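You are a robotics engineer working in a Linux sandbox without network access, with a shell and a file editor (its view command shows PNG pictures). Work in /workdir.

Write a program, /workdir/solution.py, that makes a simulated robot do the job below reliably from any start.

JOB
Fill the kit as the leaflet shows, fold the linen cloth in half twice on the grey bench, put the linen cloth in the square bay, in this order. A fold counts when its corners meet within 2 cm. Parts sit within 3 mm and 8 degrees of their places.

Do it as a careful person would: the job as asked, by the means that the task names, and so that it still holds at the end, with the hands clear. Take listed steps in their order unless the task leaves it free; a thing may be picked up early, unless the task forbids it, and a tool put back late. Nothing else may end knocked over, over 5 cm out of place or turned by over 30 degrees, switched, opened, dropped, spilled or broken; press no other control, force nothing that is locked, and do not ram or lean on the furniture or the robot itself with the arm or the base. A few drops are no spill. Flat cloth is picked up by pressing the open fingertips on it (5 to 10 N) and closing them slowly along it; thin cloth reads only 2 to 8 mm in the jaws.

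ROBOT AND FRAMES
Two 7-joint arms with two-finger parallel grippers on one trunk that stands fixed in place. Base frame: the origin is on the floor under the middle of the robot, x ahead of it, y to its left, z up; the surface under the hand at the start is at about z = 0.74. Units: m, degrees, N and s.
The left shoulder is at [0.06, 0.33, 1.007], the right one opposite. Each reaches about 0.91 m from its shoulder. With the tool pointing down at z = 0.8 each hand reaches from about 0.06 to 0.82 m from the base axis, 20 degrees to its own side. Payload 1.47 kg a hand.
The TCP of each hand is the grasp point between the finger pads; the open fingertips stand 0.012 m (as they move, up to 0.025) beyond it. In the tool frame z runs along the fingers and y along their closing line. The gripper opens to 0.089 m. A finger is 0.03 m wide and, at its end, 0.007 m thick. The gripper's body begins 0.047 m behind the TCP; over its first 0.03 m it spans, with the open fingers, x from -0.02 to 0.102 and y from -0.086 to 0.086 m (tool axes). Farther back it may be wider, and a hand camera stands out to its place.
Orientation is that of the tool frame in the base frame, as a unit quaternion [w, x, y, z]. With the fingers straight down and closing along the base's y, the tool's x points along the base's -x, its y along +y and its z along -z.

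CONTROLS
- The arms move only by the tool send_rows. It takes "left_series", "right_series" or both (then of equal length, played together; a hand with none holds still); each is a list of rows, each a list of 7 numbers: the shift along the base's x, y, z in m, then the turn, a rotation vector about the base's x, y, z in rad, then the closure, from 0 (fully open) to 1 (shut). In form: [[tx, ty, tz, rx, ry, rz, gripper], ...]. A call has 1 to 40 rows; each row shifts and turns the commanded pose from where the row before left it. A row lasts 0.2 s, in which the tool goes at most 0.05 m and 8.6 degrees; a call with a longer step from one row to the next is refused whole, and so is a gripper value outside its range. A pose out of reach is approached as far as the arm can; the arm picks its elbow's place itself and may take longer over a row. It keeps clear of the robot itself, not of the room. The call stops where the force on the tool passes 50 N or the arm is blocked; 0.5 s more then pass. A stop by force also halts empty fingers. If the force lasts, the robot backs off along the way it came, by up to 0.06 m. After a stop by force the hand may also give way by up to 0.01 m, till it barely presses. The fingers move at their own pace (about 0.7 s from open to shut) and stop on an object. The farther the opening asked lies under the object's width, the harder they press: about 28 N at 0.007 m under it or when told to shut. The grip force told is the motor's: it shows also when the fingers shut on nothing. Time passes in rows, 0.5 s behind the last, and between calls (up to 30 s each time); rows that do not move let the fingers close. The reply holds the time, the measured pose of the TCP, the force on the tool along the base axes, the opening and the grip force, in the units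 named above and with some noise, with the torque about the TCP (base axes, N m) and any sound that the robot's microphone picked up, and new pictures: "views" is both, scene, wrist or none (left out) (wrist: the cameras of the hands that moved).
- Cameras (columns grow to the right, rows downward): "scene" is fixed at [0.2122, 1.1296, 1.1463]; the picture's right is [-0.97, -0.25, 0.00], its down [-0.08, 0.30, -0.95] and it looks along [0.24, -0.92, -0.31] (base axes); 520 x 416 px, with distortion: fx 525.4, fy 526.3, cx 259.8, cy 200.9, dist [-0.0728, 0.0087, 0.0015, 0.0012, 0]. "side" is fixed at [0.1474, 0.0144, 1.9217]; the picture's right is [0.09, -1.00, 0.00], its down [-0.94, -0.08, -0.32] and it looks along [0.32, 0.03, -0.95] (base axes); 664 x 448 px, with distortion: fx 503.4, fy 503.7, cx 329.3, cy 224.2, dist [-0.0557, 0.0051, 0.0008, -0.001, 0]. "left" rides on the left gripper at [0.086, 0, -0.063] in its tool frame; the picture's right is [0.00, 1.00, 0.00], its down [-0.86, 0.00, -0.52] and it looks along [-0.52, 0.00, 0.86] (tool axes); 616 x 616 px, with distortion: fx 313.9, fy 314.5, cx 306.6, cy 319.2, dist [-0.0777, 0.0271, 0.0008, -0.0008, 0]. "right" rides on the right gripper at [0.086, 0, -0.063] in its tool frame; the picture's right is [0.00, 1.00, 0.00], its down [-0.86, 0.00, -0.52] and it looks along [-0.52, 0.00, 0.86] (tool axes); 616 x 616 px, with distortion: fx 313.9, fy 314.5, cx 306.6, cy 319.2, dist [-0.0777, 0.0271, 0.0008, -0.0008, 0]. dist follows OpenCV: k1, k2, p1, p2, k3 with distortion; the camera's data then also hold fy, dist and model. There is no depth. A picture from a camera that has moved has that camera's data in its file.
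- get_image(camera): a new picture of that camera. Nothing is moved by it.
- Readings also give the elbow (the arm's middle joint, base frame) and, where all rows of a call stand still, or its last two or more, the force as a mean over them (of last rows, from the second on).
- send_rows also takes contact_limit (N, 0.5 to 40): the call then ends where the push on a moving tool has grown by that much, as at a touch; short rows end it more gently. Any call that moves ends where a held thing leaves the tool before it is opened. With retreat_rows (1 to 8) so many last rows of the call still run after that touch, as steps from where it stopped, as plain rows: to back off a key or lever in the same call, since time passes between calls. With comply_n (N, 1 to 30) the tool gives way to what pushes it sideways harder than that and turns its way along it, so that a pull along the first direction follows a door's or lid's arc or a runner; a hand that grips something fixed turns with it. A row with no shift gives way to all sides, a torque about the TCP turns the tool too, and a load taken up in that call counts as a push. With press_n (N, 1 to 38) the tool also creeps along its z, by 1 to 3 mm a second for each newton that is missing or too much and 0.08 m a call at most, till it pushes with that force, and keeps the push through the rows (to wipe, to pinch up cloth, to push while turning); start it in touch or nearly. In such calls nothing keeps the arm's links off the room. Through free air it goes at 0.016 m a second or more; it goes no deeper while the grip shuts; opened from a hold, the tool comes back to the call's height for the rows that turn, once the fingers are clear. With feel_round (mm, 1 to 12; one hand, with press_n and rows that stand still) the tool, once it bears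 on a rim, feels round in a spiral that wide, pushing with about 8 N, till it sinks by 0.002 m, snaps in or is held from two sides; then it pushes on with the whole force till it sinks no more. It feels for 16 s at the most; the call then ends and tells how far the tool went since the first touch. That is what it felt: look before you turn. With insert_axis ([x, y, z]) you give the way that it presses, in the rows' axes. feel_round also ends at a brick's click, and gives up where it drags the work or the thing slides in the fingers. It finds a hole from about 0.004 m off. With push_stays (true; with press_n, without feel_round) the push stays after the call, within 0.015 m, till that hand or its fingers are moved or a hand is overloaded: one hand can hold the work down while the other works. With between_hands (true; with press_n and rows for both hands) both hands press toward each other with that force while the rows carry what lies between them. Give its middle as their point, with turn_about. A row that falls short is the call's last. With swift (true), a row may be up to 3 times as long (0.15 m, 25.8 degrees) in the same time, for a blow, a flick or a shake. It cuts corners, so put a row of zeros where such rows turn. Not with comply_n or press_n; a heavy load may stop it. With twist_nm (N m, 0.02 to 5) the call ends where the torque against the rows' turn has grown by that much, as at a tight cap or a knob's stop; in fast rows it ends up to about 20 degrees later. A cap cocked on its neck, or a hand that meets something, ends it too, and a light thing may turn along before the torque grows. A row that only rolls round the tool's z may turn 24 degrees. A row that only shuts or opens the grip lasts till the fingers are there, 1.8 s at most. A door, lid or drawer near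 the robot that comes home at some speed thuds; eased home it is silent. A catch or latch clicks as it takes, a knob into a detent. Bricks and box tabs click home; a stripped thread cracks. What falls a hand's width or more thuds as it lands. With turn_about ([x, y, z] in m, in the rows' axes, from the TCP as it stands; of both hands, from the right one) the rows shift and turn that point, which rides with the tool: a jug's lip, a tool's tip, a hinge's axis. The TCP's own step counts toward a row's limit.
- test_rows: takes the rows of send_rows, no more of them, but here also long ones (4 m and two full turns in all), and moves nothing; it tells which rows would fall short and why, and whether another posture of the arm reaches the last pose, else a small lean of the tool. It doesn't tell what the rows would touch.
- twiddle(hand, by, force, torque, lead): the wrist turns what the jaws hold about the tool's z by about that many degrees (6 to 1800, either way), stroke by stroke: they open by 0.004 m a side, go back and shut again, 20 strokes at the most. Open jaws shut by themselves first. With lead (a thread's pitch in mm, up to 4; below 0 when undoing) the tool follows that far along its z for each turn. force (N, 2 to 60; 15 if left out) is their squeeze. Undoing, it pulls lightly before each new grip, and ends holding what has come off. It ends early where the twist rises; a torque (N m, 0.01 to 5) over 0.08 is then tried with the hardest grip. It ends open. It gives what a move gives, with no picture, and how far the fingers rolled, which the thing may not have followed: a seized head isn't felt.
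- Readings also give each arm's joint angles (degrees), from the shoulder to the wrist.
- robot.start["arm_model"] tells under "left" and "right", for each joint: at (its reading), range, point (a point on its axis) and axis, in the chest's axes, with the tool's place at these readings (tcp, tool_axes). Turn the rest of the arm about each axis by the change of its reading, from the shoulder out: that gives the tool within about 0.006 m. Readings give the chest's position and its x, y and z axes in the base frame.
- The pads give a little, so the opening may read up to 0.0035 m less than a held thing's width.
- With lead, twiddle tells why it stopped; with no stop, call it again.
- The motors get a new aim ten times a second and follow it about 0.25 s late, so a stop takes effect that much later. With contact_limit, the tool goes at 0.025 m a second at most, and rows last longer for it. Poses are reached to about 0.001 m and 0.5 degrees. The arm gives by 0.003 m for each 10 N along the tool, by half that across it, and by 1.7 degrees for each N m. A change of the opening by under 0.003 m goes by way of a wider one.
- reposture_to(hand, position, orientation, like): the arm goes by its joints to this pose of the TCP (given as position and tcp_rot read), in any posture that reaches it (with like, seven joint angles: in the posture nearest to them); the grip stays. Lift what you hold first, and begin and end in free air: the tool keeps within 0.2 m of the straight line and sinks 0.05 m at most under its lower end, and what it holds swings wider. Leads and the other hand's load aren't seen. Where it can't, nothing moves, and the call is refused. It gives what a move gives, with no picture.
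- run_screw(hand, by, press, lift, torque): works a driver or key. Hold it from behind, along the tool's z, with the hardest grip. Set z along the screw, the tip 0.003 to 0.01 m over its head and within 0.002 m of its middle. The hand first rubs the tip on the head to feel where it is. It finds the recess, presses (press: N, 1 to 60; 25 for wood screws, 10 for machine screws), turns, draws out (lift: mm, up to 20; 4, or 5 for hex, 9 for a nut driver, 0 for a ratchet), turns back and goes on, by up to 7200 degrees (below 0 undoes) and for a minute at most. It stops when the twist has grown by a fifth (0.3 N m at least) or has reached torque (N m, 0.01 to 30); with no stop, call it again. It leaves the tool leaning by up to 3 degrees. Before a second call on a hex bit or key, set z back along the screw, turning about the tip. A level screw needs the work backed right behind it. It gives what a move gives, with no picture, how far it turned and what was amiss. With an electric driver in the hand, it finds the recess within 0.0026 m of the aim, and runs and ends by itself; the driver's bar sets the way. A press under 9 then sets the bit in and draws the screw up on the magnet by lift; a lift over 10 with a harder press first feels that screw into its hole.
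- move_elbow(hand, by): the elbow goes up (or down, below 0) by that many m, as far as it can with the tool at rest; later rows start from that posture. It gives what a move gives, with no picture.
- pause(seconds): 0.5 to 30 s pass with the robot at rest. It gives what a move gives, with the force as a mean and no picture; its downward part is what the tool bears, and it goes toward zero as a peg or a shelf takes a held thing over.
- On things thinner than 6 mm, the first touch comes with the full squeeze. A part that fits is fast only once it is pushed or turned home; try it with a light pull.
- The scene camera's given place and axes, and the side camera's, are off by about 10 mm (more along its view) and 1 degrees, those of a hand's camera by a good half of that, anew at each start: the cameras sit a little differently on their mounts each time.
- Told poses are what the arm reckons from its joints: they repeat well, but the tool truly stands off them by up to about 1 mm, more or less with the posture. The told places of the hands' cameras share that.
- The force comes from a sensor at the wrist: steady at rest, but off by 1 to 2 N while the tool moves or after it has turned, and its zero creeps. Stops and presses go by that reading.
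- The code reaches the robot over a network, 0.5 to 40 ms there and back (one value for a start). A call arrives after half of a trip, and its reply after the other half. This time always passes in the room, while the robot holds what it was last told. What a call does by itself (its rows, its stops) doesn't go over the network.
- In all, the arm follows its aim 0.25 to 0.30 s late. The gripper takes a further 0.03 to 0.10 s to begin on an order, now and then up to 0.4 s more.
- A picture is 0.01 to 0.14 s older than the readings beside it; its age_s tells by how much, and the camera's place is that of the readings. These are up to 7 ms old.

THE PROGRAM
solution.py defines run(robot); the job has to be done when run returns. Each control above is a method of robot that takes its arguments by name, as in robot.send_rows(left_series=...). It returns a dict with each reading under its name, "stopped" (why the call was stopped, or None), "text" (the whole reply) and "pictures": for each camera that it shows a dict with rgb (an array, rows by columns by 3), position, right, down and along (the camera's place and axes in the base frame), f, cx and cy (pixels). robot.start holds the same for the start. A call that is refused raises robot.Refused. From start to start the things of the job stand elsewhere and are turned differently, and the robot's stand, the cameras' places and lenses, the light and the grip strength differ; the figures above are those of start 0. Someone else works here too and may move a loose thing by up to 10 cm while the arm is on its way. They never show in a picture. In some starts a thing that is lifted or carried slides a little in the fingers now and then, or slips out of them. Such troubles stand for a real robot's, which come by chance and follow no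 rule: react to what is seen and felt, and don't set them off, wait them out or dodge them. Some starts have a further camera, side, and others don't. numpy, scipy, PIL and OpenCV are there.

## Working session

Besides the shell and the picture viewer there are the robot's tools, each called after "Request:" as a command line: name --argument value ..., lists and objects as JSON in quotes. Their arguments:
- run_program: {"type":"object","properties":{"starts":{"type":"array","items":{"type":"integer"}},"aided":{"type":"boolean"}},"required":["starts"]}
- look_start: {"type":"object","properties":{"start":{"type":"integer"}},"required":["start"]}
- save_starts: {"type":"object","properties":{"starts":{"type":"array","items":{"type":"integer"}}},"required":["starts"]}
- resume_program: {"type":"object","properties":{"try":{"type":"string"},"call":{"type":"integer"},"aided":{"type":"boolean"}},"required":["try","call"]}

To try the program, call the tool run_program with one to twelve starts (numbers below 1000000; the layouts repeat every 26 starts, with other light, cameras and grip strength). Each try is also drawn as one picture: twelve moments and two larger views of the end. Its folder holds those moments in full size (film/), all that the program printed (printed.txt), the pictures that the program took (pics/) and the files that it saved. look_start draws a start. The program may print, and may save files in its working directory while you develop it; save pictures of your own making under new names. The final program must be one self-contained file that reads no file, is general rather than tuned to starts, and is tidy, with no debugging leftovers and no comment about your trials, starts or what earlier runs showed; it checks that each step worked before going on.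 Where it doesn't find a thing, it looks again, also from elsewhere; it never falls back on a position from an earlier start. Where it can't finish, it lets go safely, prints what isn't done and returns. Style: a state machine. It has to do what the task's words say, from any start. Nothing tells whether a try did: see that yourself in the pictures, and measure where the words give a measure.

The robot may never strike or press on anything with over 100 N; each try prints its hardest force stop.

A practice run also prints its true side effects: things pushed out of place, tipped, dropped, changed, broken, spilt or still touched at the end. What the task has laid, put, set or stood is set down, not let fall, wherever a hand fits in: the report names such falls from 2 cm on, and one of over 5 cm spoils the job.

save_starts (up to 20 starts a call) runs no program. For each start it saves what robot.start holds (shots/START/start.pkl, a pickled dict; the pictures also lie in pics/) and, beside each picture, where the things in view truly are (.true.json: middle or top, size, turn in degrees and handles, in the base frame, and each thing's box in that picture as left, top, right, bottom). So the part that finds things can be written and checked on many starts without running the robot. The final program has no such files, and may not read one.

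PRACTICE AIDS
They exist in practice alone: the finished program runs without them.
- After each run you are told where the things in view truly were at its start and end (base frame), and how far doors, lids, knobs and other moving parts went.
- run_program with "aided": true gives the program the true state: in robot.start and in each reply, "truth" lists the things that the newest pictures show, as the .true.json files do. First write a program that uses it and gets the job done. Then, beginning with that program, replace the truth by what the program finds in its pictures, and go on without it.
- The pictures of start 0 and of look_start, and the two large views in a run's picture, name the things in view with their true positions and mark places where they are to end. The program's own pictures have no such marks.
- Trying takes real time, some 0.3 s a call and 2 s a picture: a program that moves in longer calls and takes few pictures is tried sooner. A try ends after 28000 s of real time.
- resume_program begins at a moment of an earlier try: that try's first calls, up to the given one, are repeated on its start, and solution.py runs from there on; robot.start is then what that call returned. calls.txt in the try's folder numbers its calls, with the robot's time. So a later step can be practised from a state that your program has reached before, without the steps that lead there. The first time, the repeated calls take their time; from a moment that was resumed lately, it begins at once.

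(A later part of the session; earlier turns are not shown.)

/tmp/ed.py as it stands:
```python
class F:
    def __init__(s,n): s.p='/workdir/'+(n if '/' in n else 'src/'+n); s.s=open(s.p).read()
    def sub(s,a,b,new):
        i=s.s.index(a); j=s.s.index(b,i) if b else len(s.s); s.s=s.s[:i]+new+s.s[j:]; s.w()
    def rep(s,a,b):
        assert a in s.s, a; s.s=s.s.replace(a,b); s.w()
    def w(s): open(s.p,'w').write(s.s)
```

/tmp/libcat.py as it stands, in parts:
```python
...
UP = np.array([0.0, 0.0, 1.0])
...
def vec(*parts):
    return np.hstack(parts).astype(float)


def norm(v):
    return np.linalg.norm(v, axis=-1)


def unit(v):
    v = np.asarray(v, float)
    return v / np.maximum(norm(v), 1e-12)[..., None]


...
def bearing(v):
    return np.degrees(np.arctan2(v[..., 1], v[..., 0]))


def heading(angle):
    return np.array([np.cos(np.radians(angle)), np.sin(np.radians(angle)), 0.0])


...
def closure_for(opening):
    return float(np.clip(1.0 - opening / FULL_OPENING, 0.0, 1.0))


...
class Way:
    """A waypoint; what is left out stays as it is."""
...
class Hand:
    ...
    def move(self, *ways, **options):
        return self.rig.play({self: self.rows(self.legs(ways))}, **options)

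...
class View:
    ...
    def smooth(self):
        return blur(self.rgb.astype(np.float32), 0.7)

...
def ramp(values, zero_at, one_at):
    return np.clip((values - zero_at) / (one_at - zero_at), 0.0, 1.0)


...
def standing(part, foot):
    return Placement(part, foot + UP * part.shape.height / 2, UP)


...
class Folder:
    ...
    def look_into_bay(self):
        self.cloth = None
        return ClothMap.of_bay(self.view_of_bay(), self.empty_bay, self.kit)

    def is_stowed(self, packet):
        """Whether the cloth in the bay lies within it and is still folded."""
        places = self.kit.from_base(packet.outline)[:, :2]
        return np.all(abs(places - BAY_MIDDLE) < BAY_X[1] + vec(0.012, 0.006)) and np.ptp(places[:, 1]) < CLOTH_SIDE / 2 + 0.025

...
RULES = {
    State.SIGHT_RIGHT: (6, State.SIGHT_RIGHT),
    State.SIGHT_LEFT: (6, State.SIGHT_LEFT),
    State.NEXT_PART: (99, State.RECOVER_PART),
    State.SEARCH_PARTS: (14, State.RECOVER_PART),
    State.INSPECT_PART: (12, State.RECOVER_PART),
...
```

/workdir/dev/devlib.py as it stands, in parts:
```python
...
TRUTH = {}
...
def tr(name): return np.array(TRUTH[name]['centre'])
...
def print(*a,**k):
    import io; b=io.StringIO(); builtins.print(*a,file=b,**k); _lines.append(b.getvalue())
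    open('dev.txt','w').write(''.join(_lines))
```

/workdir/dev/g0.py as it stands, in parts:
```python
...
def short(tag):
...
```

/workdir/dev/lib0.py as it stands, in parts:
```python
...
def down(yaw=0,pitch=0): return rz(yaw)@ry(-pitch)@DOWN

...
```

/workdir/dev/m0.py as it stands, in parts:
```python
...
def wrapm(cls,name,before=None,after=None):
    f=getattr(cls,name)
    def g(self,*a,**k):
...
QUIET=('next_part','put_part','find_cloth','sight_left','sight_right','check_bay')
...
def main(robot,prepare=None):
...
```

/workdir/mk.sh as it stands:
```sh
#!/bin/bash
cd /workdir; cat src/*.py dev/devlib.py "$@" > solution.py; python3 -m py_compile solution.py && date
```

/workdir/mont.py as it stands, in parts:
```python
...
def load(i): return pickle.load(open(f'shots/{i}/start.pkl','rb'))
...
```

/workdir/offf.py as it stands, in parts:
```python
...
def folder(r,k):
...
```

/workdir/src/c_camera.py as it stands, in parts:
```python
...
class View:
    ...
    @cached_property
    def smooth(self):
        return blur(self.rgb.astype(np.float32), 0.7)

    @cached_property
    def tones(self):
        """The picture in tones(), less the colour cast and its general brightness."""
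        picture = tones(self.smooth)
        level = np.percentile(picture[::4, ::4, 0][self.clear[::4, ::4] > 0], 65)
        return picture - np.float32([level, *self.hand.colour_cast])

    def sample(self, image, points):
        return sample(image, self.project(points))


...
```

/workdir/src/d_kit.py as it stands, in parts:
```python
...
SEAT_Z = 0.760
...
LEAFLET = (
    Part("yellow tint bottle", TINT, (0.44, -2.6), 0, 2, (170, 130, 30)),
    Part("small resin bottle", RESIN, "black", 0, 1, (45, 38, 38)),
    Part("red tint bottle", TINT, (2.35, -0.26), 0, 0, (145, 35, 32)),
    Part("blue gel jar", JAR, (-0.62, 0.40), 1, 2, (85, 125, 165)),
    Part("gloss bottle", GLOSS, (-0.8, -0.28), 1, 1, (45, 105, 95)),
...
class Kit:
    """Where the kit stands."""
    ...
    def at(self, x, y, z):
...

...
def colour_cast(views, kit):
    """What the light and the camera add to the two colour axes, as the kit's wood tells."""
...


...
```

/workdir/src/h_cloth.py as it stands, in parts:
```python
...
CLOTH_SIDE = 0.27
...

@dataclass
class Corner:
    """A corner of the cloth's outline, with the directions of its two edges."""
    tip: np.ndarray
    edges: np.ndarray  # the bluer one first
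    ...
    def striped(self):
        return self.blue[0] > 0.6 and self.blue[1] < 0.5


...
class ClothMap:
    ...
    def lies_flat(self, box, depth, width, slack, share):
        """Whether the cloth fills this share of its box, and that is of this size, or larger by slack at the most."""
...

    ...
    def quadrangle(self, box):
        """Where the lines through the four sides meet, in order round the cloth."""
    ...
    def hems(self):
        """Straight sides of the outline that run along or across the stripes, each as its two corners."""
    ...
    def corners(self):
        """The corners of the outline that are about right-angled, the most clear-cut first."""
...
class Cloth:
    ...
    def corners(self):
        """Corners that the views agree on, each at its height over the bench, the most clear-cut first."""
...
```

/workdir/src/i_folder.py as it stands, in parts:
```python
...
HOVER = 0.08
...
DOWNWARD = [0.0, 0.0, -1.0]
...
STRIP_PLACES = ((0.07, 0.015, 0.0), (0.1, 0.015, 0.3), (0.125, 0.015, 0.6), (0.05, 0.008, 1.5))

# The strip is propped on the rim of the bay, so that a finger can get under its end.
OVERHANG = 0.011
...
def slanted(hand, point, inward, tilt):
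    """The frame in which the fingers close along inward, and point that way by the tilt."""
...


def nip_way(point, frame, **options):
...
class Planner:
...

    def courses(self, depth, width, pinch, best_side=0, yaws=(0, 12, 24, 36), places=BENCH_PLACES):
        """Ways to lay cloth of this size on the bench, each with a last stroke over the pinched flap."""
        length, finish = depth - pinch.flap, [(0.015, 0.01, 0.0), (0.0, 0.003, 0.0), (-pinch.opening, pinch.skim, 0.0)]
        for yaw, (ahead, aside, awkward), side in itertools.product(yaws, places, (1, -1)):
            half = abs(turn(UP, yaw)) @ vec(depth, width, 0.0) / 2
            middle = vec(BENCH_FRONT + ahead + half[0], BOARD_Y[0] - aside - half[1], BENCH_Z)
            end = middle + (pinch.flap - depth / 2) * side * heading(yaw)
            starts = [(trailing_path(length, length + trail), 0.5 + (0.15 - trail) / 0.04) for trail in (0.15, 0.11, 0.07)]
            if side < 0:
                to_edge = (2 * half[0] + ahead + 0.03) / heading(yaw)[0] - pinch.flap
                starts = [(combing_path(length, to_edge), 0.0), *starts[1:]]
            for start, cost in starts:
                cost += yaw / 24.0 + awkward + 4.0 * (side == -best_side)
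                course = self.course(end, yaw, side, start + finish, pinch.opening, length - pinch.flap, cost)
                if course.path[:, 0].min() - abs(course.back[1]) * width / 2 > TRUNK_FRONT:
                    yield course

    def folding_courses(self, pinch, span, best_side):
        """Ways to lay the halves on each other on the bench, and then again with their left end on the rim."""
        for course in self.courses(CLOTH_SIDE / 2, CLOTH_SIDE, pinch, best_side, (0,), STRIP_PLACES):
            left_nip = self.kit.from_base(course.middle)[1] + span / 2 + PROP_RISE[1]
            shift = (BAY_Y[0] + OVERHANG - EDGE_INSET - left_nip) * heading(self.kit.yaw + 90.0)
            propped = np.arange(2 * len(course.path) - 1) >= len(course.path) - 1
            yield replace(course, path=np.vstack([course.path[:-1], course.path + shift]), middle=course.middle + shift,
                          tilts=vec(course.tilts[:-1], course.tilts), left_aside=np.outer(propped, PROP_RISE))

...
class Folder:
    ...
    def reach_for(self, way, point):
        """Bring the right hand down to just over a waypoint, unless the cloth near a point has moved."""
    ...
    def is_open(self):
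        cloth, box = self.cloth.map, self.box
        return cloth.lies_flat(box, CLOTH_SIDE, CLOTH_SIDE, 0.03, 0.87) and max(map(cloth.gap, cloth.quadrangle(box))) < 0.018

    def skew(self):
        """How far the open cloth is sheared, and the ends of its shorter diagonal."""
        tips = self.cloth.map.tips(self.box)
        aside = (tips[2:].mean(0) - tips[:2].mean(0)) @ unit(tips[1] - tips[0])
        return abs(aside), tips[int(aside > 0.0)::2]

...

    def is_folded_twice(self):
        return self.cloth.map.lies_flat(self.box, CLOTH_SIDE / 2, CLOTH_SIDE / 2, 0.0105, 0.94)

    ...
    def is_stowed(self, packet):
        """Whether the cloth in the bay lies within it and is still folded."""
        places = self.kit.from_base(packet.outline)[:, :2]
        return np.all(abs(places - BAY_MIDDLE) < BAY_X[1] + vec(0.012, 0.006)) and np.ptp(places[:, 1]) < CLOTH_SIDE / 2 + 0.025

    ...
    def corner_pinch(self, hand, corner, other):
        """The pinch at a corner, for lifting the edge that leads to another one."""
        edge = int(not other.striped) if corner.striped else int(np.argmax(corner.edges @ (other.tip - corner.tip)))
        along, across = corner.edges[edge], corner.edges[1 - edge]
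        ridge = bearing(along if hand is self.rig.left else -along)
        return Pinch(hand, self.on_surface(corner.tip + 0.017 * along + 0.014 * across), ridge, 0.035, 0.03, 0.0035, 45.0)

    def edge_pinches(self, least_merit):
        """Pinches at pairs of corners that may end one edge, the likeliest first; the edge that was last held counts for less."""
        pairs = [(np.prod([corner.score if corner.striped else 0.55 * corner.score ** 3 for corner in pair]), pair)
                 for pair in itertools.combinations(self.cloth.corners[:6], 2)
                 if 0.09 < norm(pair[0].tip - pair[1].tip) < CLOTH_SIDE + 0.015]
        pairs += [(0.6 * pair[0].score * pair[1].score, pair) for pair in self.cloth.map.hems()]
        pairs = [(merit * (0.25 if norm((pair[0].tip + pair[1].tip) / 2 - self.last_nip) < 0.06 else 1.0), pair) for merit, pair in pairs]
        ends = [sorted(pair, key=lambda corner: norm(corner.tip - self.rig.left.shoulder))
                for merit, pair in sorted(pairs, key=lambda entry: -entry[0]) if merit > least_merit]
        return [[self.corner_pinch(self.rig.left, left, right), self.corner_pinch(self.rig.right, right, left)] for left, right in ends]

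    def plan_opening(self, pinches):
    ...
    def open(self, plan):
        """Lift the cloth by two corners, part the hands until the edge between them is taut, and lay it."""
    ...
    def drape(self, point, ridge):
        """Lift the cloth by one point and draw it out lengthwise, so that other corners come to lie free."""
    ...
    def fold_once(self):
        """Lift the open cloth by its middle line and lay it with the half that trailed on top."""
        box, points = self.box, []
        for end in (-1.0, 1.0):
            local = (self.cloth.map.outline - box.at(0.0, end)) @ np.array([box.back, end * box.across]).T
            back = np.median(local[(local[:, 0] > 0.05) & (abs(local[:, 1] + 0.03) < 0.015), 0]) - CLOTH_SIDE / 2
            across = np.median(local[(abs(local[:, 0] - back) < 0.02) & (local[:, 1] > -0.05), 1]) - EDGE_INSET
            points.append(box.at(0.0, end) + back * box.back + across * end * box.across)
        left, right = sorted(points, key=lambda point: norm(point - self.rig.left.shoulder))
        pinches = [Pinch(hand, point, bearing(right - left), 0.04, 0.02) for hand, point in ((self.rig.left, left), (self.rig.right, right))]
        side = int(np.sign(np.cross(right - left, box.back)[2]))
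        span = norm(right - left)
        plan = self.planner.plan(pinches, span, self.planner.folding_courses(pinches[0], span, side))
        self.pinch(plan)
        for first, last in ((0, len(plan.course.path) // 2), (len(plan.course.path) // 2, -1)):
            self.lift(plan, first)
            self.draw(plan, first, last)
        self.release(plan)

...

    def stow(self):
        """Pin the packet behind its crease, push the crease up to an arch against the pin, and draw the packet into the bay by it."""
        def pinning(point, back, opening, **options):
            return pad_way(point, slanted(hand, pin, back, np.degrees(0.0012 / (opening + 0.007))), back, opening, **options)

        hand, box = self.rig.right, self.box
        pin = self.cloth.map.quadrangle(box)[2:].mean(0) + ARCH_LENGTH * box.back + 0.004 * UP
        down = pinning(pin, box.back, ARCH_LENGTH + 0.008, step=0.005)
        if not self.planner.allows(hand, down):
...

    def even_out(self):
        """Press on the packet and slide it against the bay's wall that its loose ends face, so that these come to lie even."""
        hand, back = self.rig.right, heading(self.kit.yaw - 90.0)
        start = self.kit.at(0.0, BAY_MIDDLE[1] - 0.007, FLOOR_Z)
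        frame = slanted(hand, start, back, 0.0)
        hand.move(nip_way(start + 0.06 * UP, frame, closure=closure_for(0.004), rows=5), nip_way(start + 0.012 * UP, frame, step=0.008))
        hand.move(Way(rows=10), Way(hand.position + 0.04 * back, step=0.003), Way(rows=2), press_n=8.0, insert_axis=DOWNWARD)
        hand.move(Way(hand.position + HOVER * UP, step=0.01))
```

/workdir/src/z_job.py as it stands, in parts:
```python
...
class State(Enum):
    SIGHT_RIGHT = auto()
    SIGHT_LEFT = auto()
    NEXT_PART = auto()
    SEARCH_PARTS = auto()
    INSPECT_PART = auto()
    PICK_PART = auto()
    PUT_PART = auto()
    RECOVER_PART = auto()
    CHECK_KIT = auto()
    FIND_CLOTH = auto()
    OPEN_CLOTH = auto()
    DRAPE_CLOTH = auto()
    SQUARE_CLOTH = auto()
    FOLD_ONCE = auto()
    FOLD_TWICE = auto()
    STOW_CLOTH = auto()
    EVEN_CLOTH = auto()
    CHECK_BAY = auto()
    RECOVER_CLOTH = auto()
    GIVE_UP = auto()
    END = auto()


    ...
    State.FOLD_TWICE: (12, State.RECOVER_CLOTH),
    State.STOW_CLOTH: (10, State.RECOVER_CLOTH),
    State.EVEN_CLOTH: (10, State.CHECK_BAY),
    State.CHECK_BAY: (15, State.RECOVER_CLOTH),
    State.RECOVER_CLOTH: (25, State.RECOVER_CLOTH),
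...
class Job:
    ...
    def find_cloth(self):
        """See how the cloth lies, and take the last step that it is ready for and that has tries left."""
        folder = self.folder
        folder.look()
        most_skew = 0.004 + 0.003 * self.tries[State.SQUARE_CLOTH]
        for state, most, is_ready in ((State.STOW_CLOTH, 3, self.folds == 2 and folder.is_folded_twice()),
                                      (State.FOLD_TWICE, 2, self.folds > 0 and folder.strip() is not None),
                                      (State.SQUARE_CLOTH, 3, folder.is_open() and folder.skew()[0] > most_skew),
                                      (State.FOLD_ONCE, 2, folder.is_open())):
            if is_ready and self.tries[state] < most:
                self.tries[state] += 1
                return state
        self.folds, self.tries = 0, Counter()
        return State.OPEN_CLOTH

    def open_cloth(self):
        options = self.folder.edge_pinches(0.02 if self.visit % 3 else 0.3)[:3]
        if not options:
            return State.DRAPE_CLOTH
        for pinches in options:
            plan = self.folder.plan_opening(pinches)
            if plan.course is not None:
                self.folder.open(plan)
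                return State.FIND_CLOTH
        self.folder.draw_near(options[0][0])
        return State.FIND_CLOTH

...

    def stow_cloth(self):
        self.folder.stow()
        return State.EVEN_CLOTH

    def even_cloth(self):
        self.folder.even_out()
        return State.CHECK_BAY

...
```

```bash
cd /workdir && cat > /tmp/e2.py <<'E'
from ed import F
h=F('h_cloth.py')
h.rep('''        return self.blue[0] > 0.6 and self.blue[1] < 0.5
''','''        """How surely a stripe lines just one edge, as it does at two of the cloth's own corners."""
        return float(ramp(self.blue[0], 0.35, 0.7) * ramp(self.blue[1], 0.6, 0.4))
''')
h.rep('''

@dataclass
class Box:''','''

def edge_merit(one, other):
    """How likely two corners of the outline are the ends of one edge; a corner without a stripe is often just a fold."""
    striped = [corner.striped * corner.score ** 0.6 for corner in (one, other)]
    plain = [0.55 * (1.0 - corner.striped) * corner.score ** 3 for corner in (one, other)]
    return np.dot(vec(striped[0], plain[0]), vec(striped[1] + 0.5 * plain[1], plain[1] + 0.5 * striped[1]))


@dataclass
class Box:''')
f=F('i_folder.py')
f.rep('edge = int(not other.striped) if corner.striped else','edge = int(other.striped < 0.4) if corner.striped > 0.4 else')
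f.sub('''        pairs = [(np.prod([corner.score if''','''        return [[self.corner_pinch''','''        pairs = [(edge_merit(*pair), pair) for pair in itertools.combinations(self.cloth.corners[:8], 2)
                 if 0.09 < norm(pair[0].tip - pair[1].tip) < CLOTH_SIDE + 0.015]
        pairs += [(0.7 * pair[0].score * pair[1].score, pair) for pair in self.cloth.map.hems()]
        pairs = [(merit * (0.25 if norm((pair[0].tip + pair[1].tip) / 2 - self.last_nip) < 0.06 else 1.0), pair) for merit, pair in pairs]
        pairs.sort(key=lambda entry: -entry[0])
        ends = [sorted(pair, key=lambda corner: norm(corner.tip - self.rig.left.shoulder))
                for merit, pair in pairs[:3] if merit > max(least_merit, 0.6 * pairs[0][0])]
''')
f.rep('''        """How far the open cloth is sheared, and the ends of its shorter diagonal."""
        tips = self.cloth.map.tips(self.box)
        aside = (tips[2:].mean(0) - tips[:2].mean(0)) @ unit(tips[1] - tips[0])
''','''        """How far the open cloth's shear is off, and the ends of the diagonal that is too short."""
        tips = self.cloth.map.tips(self.cloth.map.box(heading(180.0)))
        aside = (tips[2:].mean(0) - tips[:2].mean(0)) @ unit(tips[1] - tips[0]) - LEAD
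''')
f.rep('''# The strip is propped on''','''# The packet's top layer falls back when it is carried; the open cloth is sheared by this much to give that layer a lead.
LEAD = 0.008

# The strip is propped on''')
f.rep("CLOTH_SIDE, 0.03, 0.87) and max(map(cloth.gap, cloth.quadrangle(box))) < 0.018","CLOTH_SIDE, 0.03, 0.89) and cloth.area > 0.925 * CLOTH_SIDE ** 2 and max(map(cloth.gap, cloth.quadrangle(box))) < 0.018")
f.sub('''        return cloth.lies_flat(box, CLOTH_SIDE, CLOTH_SIDE, 0.03''','''
    def skew''','''        return (cloth.area > 0.925 * CLOTH_SIDE ** 2 and cloth.lies_flat(box, CLOTH_SIDE, CLOTH_SIDE, 0.03, 0.89)
                and max(map(cloth.gap, cloth.quadrangle(box))) < 0.018)
''')
f.rep('def courses(self, depth, width, pinch, best_side=0, yaws','def courses(self, depth, width, pinch, sides=(1, -1), yaws')
f.rep('itertools.product(yaws, places, (1, -1))','itertools.product(yaws, places, sides)')
f.rep('awkward + 4.0 * (side == -best_side)','awkward')
f.rep('def folding_courses(self, pinch, span, best_side):','def folding_courses(self, pinch, span):')
f.rep('pinch, best_side, (0,), STRIP_PLACES','pinch, (-1,), (0,), STRIP_PLACES')
f.rep('''        side = int(np.sign(np.cross(right - left, box.back)[2]))
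''','')
f.rep('folding_courses(pinches[0], span, side)','folding_courses(pinches[0], span)')
f.rep('and lay it with the half that trailed on top."""','and lay it with the near half on top."""')
f.sub('''
    def even_out(self):''',None,'')
f.rep('''    def stow(self):''','''    def smooth(self):
        """Stroke the packet toward its loose corners, and press these down."""
        hand, box = self.rig.right, self.box
        corner = min(self.cloth.map.tips(box)[:2], key=lambda tip: tip[0]) + 0.006 * UP
        outward = heading(bearing(corner - box.middle))
        frame = slanted(hand, corner, outward, 0.0)
        start = nip_way(corner - 0.05 * outward, frame, closure=closure_for(0.004), step=0.005)
        self.reach_for(start, corner)
        hand.move(start, nip_way(corner - 0.002 * outward, frame, step=0.004), Way(rows=2), contact_limit=10.0)
        hand.move(Way(rows=8), press_n=6.0, insert_axis=DOWNWARD)
        hand.move(Way(hand.position + HOVER * UP, step=0.01))

    def stow(self):''')
f.rep('BAY_X[1] + vec(0.012, 0.006)) and','BAY_X[1] + 0.014) and')
j=F('z_job.py')
j.rep('    EVEN_CLOTH = auto()\n','')
j.rep('    STOW_CLOTH = auto()','    SMOOTH_CLOTH = auto()\n    STOW_CLOTH = auto()')
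j.rep('    State.EVEN_CLOTH: (10, State.CHECK_BAY),\n','')
j.rep('    State.STOW_CLOTH: (10','    State.SMOOTH_CLOTH: (10, State.RECOVER_CLOTH),\n    State.STOW_CLOTH: (10')
j.rep('''        return State.EVEN_CLOTH

    def even_cloth(self):
        self.folder.even_out()
''','')
j.rep('''    def stow_cloth(self):''','''    def smooth_cloth(self):
        self.folder.smooth()
        return State.FIND_CLOTH

    def stow_cloth(self):''')
j.rep('''((State.STOW_CLOTH, 3, self.folds == 2 and folder.is_folded_twice()),''','''((State.SMOOTH_CLOTH, 1, self.folds == 2 and folder.is_folded_twice(0.016, 0.9)),
                                      (State.STOW_CLOTH, 3, self.folds == 2 and folder.is_folded_twice(0.011, 0.935)),''')
f.rep('def is_folded_twice(self):','def is_folded_twice(self, slack, share):')
f.rep('CLOTH_SIDE / 2, 0.0105, 0.94)','CLOTH_SIDE / 2, slack, share)')
j.sub('''        options = self.folder.edge_pinches(''','''        self.folder.draw_near''','''        """Open the cloth by its likeliest edge, or bring that within reach; every third time it takes a clear edge or a drape."""
        strict = self.visit % 3 == 0
        options = self.folder.edge_pinches(0.3 if strict else 0.02)
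        for pinches in options:
            plan = self.folder.plan_opening(pinches)
            if plan.course is not None:
                self.folder.open(plan)
                return State.FIND_CLOTH
        if strict or not options:
            return State.DRAPE_CLOTH
''')
E
PYTHONPATH=/tmp python3 /tmp/e2.py; ls dev | tr '\n' ' '; grep -l "pocket" dev/*.py; cat src/g_filler.py; cat start0/pics/000_scene.true.json 2>/dev/null | head -c 600; ls shots | head -3
```

```text
a1.py arm.py cl0.py cl1.py devlib.py e1.py e10.py e2.py e3.py e4.py e5.py e6.py e7.py e8.py e9.py f1.py f2.py g0.py g1.py g2.py g3.py g4.py g5.py g6.py g7.py g8.py g9.py h0.py i0.py i1.py i2.py j0.py j1.py j2.py k1.py k2.py k3.py kin.py lib0.py m0.py m1.py m2.py n1.py r0.py r1.py r10.py r11.py r12.py r13.py r14.py r15.py r16.py r17.py r18.py r19.py r2.py r3.py r4.py r5.py r6.py r7.py r8.py r9.py s1.py s2.py t_col.py t_fold.py t_parts.py t_plan.py dev/g0.py
dev/k1.py
dev/k2.py
dev/m0.py
dev/r0.py
dev/t_col.py
dev/t_fold.py
dev/t_plan.py
# --------------------------------------------------------------------------
# Filling the kit
# --------------------------------------------------------------------------

SEARCH_AREAS = ((0.02, 0.33), (0.07, 0.42), (-0.04, 0.36), (0.0, 0.1), (0.02, 0.25), (0.0, -0.05))


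def standing(part, foot):
    return Placement(part, foot + UP * part.shape.height / 2, UP)


class Filler:
    """The steps by which one hand brings a part into its pocket."""

    def __init__(self, hand, scene):
        self.hand, self.scene, self.kit = hand, scene, scene.kit
        self.grip, self.target, self.shunned = None, None, []
        self.seated, self.lost_at = set(), None
        self.areas = itertools.cycle(SEARCH_AREAS)

    def seat(self, part):
        return standing(part, self.kit.at(*part.pocket, SEAT_Z))

    def parking(self, part):
        """A free place in the bay, where a part can stand to be gripped anew."""
        others = self.scene.obstacles(without=part)
        feet = [self.kit.at(*(vec(BAY_MIDDLE) + shift), FLOOR_Z) for shift in itertools.product((0, -0.04, 0.04), repeat=2)]
        return standing(part, max(feet, key=lambda foot: min(0.07, norm(others - foot).min())))

    def lose(self, part, place):
        self.scene.placements.pop(part, None)
        self.lost_at = place

    def go(self, goal):
        self.hand.move(*self.scene.route(self.hand, goal, self.grip))

    def look_from(self, ways):
        views = []
        for way in ways:
            way.closure = 0.0
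            self.go(way)
            views.append(self.hand.look())
        return views

    def survey(self):
        """Look over an area from three sides and note where the missing parts are."""
        around = self.kit.at(*next(self.areas), BOARD_Z) if self.lost_at is None else vec(self.lost_at[:2], BOARD_Z)
        self.lost_at, known = None, self.scene.placements
        views = self.look_from(self.scene.viewpoints(self.hand, around, 0.33, 3))
        for least in (SURE_SCORE, SEEN_SCORE):
            for part in LEAFLET:
                placement = None if part in known else find_part(part, views, self.kit, around, 0.24, known.values())
                if placement and placement.score > least:
                    known[part] = placement

    def check_seat(self, part, views):
        """Measure a part that should sit in its pocket, and note whether it does."""
        seat = self.seat(part)
        freedom = (np.eye(3), np.eye(3)) if len(views) > 1 else (np.eye(3)[:2], [])
        seen = right_way_round(refine(replace(seat, part=part.sunk), views, *freedom), views)
        self.seated.discard(part)
        if seen.score > STILL_THERE_SCORE and norm(seen.middle - seat.middle) < 0.004 and seen.tilt < 7.0:
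            self.seated.add(part)
            self.scene.placements[part] = seat
        return part in self.seated

    def inspect(self, part):
        """Measure a part from close by; it is forgotten if it is no longer there."""
        known = self.scene.placements
        views = self.look_from(self.scene.viewpoints(self.hand, known[part].middle, 0.17, 2, part))
        place = known.pop(part).middle
        if not self.check_seat(part, views):
            placement = find_part(part, views, self.kit, place, 0.05, known.values())
            if placement is None:
                self.lose(part, place)
                raise Trouble(f"the {part.name} is not where it was")
            known[part] = placement

    def check_neighbours(self, view, part):
        """Raise if a loose part that is in plain view no longer shows at its place."""
        for other in list(self.scene.placements.values()):
            rest = [p for p in self.scene.placements.values() if p is not other]
            sight = unit(view.place - other.middle)
            covered = any((p.middle - other.middle) @ sight > 0 and
                          norm(np.cross(p.skin() - other.middle, sight)).min() < 0.02 for p in rest)
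            in_view = outline(other.part.shape, other.middle, other.axis, view)[2].mean() > 0.85
            if other.part != part and in_view and not covered and other.part not in self.seated:
                if refine(other, [view], np.eye(3)[:2], [], (6, 4, 3)).score < 0.7 * STILL_THERE_SCORE:
                    self.lose(other.part, other.middle)
                    raise Trouble(f"the {other.part.name} has moved")

    def pick(self, part):
        hand, source, width = self.hand, self.scene.placements[part], 2 * part.shape.radius
        targets = [(0.0, self.seat(part))]
        if norm(source.middle - self.parking(part).middle) > 0.03 or source.tilt > 8.0:
            targets.append((4.0, self.parking(part)))
        grip, position, frame, opening, self.target = self.scene.plan_move(hand, source, targets, self.shunned)
        self.go(Way(position + APPROACH * UP, frame, closure_for(opening + 0.02)))
        view = hand.look()
        seen = refine(source, [view], np.eye(3)[:2], [], (6, 4, 3, 2))
        if seen.score < STILL_THERE_SCORE or norm(seen.middle - source.middle) > 0.004:
            self.shunned.append(frame)
            raise Trouble(f"the {part.name} has moved")
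        self.check_neighbours(view, part)
        self.shunned.append(frame)
        position = position + seen.middle - source.middle
        hand.move(Way(position + APPROACH * UP, closure=closure_for(opening), rows=2))
        if hand.move(Way(position, step=0.01), contact_limit=6.0):
            raise Trouble(f"the fingers met something beside the {part.name}")
        hand.move(Way(closure=closure_for(width - 0.003), rows=3), Way(closure=1.0))
        if not width - 0.006 < hand.opening < width + 0.003:
            hand.move(Way(closure=closure_for(opening), rows=3))
            raise Trouble(f"the fingers missed the {part.name}")
        self.grip, self.shunned = grip, []
        del self.scene.placements[part]
        hand.move(Way(position + 0.01 * UP, rows=2), Way(position + 0.04 * UP, rows=2))
        self.check_hold()

    def holds(self):
        return self.grip is not None and self.hand.opening > 0.5 * self.grip.part.shape.radius

    def check_hold(self):
        if not self.holds():
            raise Trouble(f"the {self.grip.part.name} slipped out")

    def hover(self):
        """Carry the held part over its target and measure the pockets anew; gives the pose in which it sits there."""
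        hand, part = self.hand, self.grip.part
        _, position, frame, _ = self.scene.best_approach(hand, self.grip, self.target, [2 * part.shape.radius + RELEASE_GAP])
        if position is None:
            raise Trouble(f"no way to set the {part.name} down")
        self.go(Way(position + (APPROACH - 0.005) * UP, frame))
        self.check_hold()
        view = hand.look()
        hidden = [self.grip.held(view.tool_position, view.tool_frame), *self.scene.placements.values()]
        return position + pocket_shift(view, [p for p in LEAFLET if p not in self.seated], self.kit, [p.skin() for p in hidden]), frame

    def put(self):
        """Set the held part down at its target; on a pocket's rim it feels round for the way in."""
        def is_down():
            return hand.position[2] < position[2] + 0.005

        hand, part = self.hand, self.grip.part
        into_pocket = np.allclose(self.target.middle, self.seat(part).middle)
        position, frame = self.hover()
        hand.move(Way(vec(position[:2], hand.position[2]), frame), Way(position + 0.02 * UP, step=0.015), Way())
        touched = hand.move(Way(position - 0.01 * UP, step=0.0025), contact_limit=4.0)
        for feeling in ({}, {"feel_round": 4.0}):
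            if into_pocket and not is_down():
                hand.move(Way(rows=6), press_n=8.0, insert_axis=[0.0, 0.0, -1.0], **feeling)
        self.check_hold()
        if not touched or (into_pocket and not is_down()):
            raise Trouble(f"the {part.name} did not come down to its place")
        self.let_go()
        if into_pocket and not self.check_seat(part, [hand.look()]):
            raise Trouble(f"the {part.name} does not show in its pocket")

    def let_go(self):
        hand, part = self.hand, self.grip.part
        hand.move(Way(closure=closure_for(2 * part.shape.radius + RELEASE_GAP)), Way(rows=2))
        self.scene.placements[part], self.grip = self.target, None
        hand.move(Way(hand.position + 0.02 * UP, step=0.01), Way(hand.position + APPROACH * UP, step=0.025),
                  Way(closure=0.2, rows=2))

    def set_down(self):
        """Stand the held part in the bay or, failing that, on whatever is below it."""
        self.target = self.parking(self.grip.part)
        with suppress(Trouble):
            self.put()
        if self.grip:
            with suppress(Trouble):
                self.hand.move(Way(vec(self.hand.position[:2], BENCH_Z), step=0.005), contact_limit=4.0)
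            self.let_go()

    def rise(self):
        """Lift the hand straight out of whatever it is in."""
        if self.hand.position[2] < RIM_Z + 0.11:
            self.hand.move(Way(self.hand.position + 0.05 * UP, step=0.015))

    def check_kit(self):
        views = self.look_from(self.scene.viewpoints(self.hand, self.kit.at(0.0, 0.09, RIM_Z), 0.24, 3))
        return all([self.check_seat(part, views) for part in LEAFLET])


0
1
10
```

```bash
cd /workdir && cat dev/k2.py | head -30; grep -n "^LEAFLET" -A14 src/*.py | cut -c1-150; python3 - <<'E'
import json,glob
f=glob.glob('/workdir/shots/0/**/*.true.json',recursive=True)[0]
print(json.dumps(json.load(open(f)))[:700])
E
```

```text
def truepl(p):
    t=TRUTH[p.name]; return np.array(t['centre']),t['tilt']
def grip_seen(grip,view):
    c,t=truepl(grip.part); tg=(c-view.tool_position)@view.tool_frame
    print('   inhand true-prior',(tg-grip.middle)*1000,t,'open',round(view.opening*1000,1)); LOG[-1]['grip']=(grip.part.name,grip.middle,grip.axis); return grip
_ps=pocket_shift
def pocket_shift(*a):
    s=_ps(*a); print('   shift',s*1000); return s
_cs=Filler.check_seat
def check_seat(self,part,views):
    r=_cs(self,part,views)
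    if len(views)!=2:
        seat=self.seat(part); seen=refine(replace(seat,part=part.sunk),views,*((np.eye(3), np.eye(3)) if len(views) > 1 else (np.eye(3)[:2], [])))
        print('   seat',part.name[:4],r,round(seen.score,2),(seen.middle-seat.middle)*1000,round(seen.tilt),'true',(tr(part.name)-seat.middle)*1000,TRUTH[part.name]['tilt'])
    return r
Filler.check_seat=check_seat
def spy(job):
    for st in State:
        n=st.name.lower()
        if hasattr(job,n):
            def wrapf(f,n):
                def g():
                    TAG[0]=n+' '+(job.part.name if job.part else '')
                    if n not in('next_part','put_part'): print(round(job.rig.state['t']),TAG[0])
                    r=f()
                    if n in('search_parts',): print('   ',' '.join(f'{k.name[:4]} {p.score:.2f}/{p.tilt:.0f}/{norm(p.middle-tr(k.name))*1000:.0f}' for k,p in job.filler.scene.placements.items() if k.name in TRUTH and k not in job.filler.seated))
                    if n=='inspect_part': p=job.filler.scene.placements[job.part]; print('   ',round(p.score,2),(p.middle-tr(job.part.name))*1000,round(p.tilt),TRUTH[job.part.name]['tilt'])
                    if n=='find_kit': print('   kit',(job.kit.middle-tr('class kit')[:2])*1000,job.kit.yaw,job.rig.left.mount_error*1000)
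                    return r
src/d_kit.py:14:LEAFLET_X = (0.186, 0.339)
src/d_kit.py:15:LEAFLET_Y = (-0.112, 0.308)
src/d_kit.py:16:LEAFLET_TOP = 1.017
src/d_kit.py-17-BOARD_X = (-0.147, 0.383)
src/d_kit.py-18-BOARD_Y = (-0.197, 0.393)
src/d_kit.py-19-KIT_X, KIT_Y = (-0.118, 0.118), (-0.178, 0.178)
src/d_kit.py-20-BAY_X, BAY_Y = (-0.087, 0.087), (-0.170, 0.004)
src/d_kit.py-21-BAY_MIDDLE = (0.0, -0.083)
src/d_kit.py-22-RAIL_X = (-0.065, 0.065)
src/d_kit.py-23-WOOD = (215, 185, 135)
src/d_kit.py-24-WOOD_HUE = (0.24, -0.48)
src/d_kit.py-25-OWN, PALE, EITHER = range(3)
src/d_kit.py-26-
src/d_kit.py-27-
src/d_kit.py-28-@dataclass(frozen=True)
src/d_kit.py-29-class Shape:
src/d_kit.py-30-    """A turned part, in mm from its foot."""
--
src/d_kit.py:78:LEAFLET = (
src/d_kit.py-79-    Part("yellow tint bottle", TINT, (0.44, -2.6), 0, 2, (170, 130, 30)),
src/d_kit.py-80-    Part("small resin bottle", RESIN, "black", 0, 1, (45, 38, 38)),
src/d_kit.py-81-    Part("red tint bottle", TINT, (2.35, -0.26), 0, 0, (145, 35, 32)),
src/d_kit.py-82-    Part("blue gel jar", JAR, (-0.62, 0.40), 1, 2, (85, 125, 165)),
src/d_kit.py-83-    Part("gloss bottle", GLOSS, (-0.8, -0.28), 1, 1, (45, 105, 95)),
src/d_kit.py-84-    Part("purple gel jar", JAR, (0.60, 0.92), 1, 0, (120, 75, 145)),
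src/d_kit.py-85-    Part("green gel jar", JAR, (-0.39, -0.95), 2, 2, (100, 130, 65)),
src/d_kit.py-86-    Part("beige gel jar", JAR, (0.24, -0.48), 2, 1, (160, 130, 90)),
src/d_kit.py-87-    Part("pink gel jar", JAR, (0.77, 0.21), 2, 0, (180, 95, 110)),
src/d_kit.py-88-    Part("ring mould", MOULD, "white", 3, 2, (160, 150, 140)),
src/d_kit.py-89-    Part("mixing beaker", BEAKER, (1.45, -1.85), 3, 0, (160, 85, 35)),
src/d_kit.py-90-)
src/d_kit.py-91-
src/d_kit.py-92-
{"time_s": 0.0, "things": [{"name": "green gel jar", "centre": [0.432, 0.355, 0.766], "size": [0.034, 0.034, 0.029], "yaw": -100.0, "tilt": 0, "foot_top_z": [0.752, 0.781], "box": [188, 248, 204, 264]}, {"name": "blue gel jar", "centre": [0.445, 0.298, 0.766], "size": [0.034, 0.034, 0.029], "yaw": 0.0, "tilt": 0, "foot_top_z": [0.752, 0.781], "box": [213, 245, 229, 262]}, {"name": "pink gel jar", "centre": [0.364, 0.533, 0.754], "size": [0.034, 0.034, 0.029], "yaw": -78.0, "tilt": 0, "foot_top_z": [0.74, 0.769], "box": [110, 269, 129, 286]}, {"name": "purple gel jar", "centre": [0.515, 0.377, 0.766], "size": [0.034, 0.034, 0.029], "yaw": 95.0, "tilt": 0, "foot_top_z": [0.752, 0.781], "box": 
```

```bash
cd /workdir && cat > dev/m3.py <<'E'
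def _ck(Fi,r):
    if 'class kit' not in TRUTH: print('  kit',r); return
    k=Kit(tr('class kit')[:2],TRUTH['class kit']['yaw']+90.0)
    E=np.array([[*(tr(p.name)-standing(p,k.at(*p.pocket,SEAT_Z)).middle)*1000,TRUTH[p.name]['tilt']] for p in LEAFLET])
    print('  KIT',r,'xy %.1f z %.1f tilt %.0f'%(norm(E[:,:2]).max(),abs(E[:,2]).max(),E[:,3].max()))
wrapm(Filler,'check_kit',after=_ck)
QUIET+=('pick_part','search_parts','inspect_part')
def prep(job):
    RULES[State.FIND_CLOTH]=(15,RULES[State.FIND_CLOTH][1])
    def sr(f):
        def g():
            r=f(); h=job.rig.right
            if job.folder and not job.visits[State.FIND_CLOTH,None]: kit=job.folder.kit; print('CAL',repr((kit.middle.round(5).tolist(),round(float(kit.yaw),3),h.mount_error.round(5).tolist(),h.colour_cast.round(3).tolist())))
            return r
        return g
    job.check_kit=sr(job.check_kit)
    for s in (State.STOW_CLOTH,): RULES[s]=(2,RULES[s][1])
    cb0=job.check_bay
    def cb():
        if job.folds==2 and not job.folder.is_stowed(job.folder.look_into_bay()): return State.END
        return cb0()
    job.check_bay=cb
def run(robot): main(robot,prep)
E
./mk.sh dev/m0.py dev/m3.py; df -h /workdir | tail -1; grep -n "class Kit" -A8 src/d_kit.py; sed -n '/^def loadrun/,/^def /p' off.py
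```

```text
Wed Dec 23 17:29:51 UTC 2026
/dev/vda        252G  6.7G   75G   9% /
94:class Kit:
95-    """Where the kit stands."""
96-    middle: np.ndarray
97-    yaw: float
98-
99-    def to_base(self, points):
100-        return np.asarray(points, float) @ turn(UP, self.yaw).T + vec(self.middle, 0.0)
101-
102-    def from_base(self, points):
def loadrun(r):
    V=views(r); cal=eval([l for l in open(f'/workdir/runs/{r}/dev.txt') if l.startswith('CAL')][0][4:]); kit=Kit(np.array(cal[0]),cal[1])
    for v in V: v.hand.colour_cast=np.array(cal[3])
    return V,kit
```

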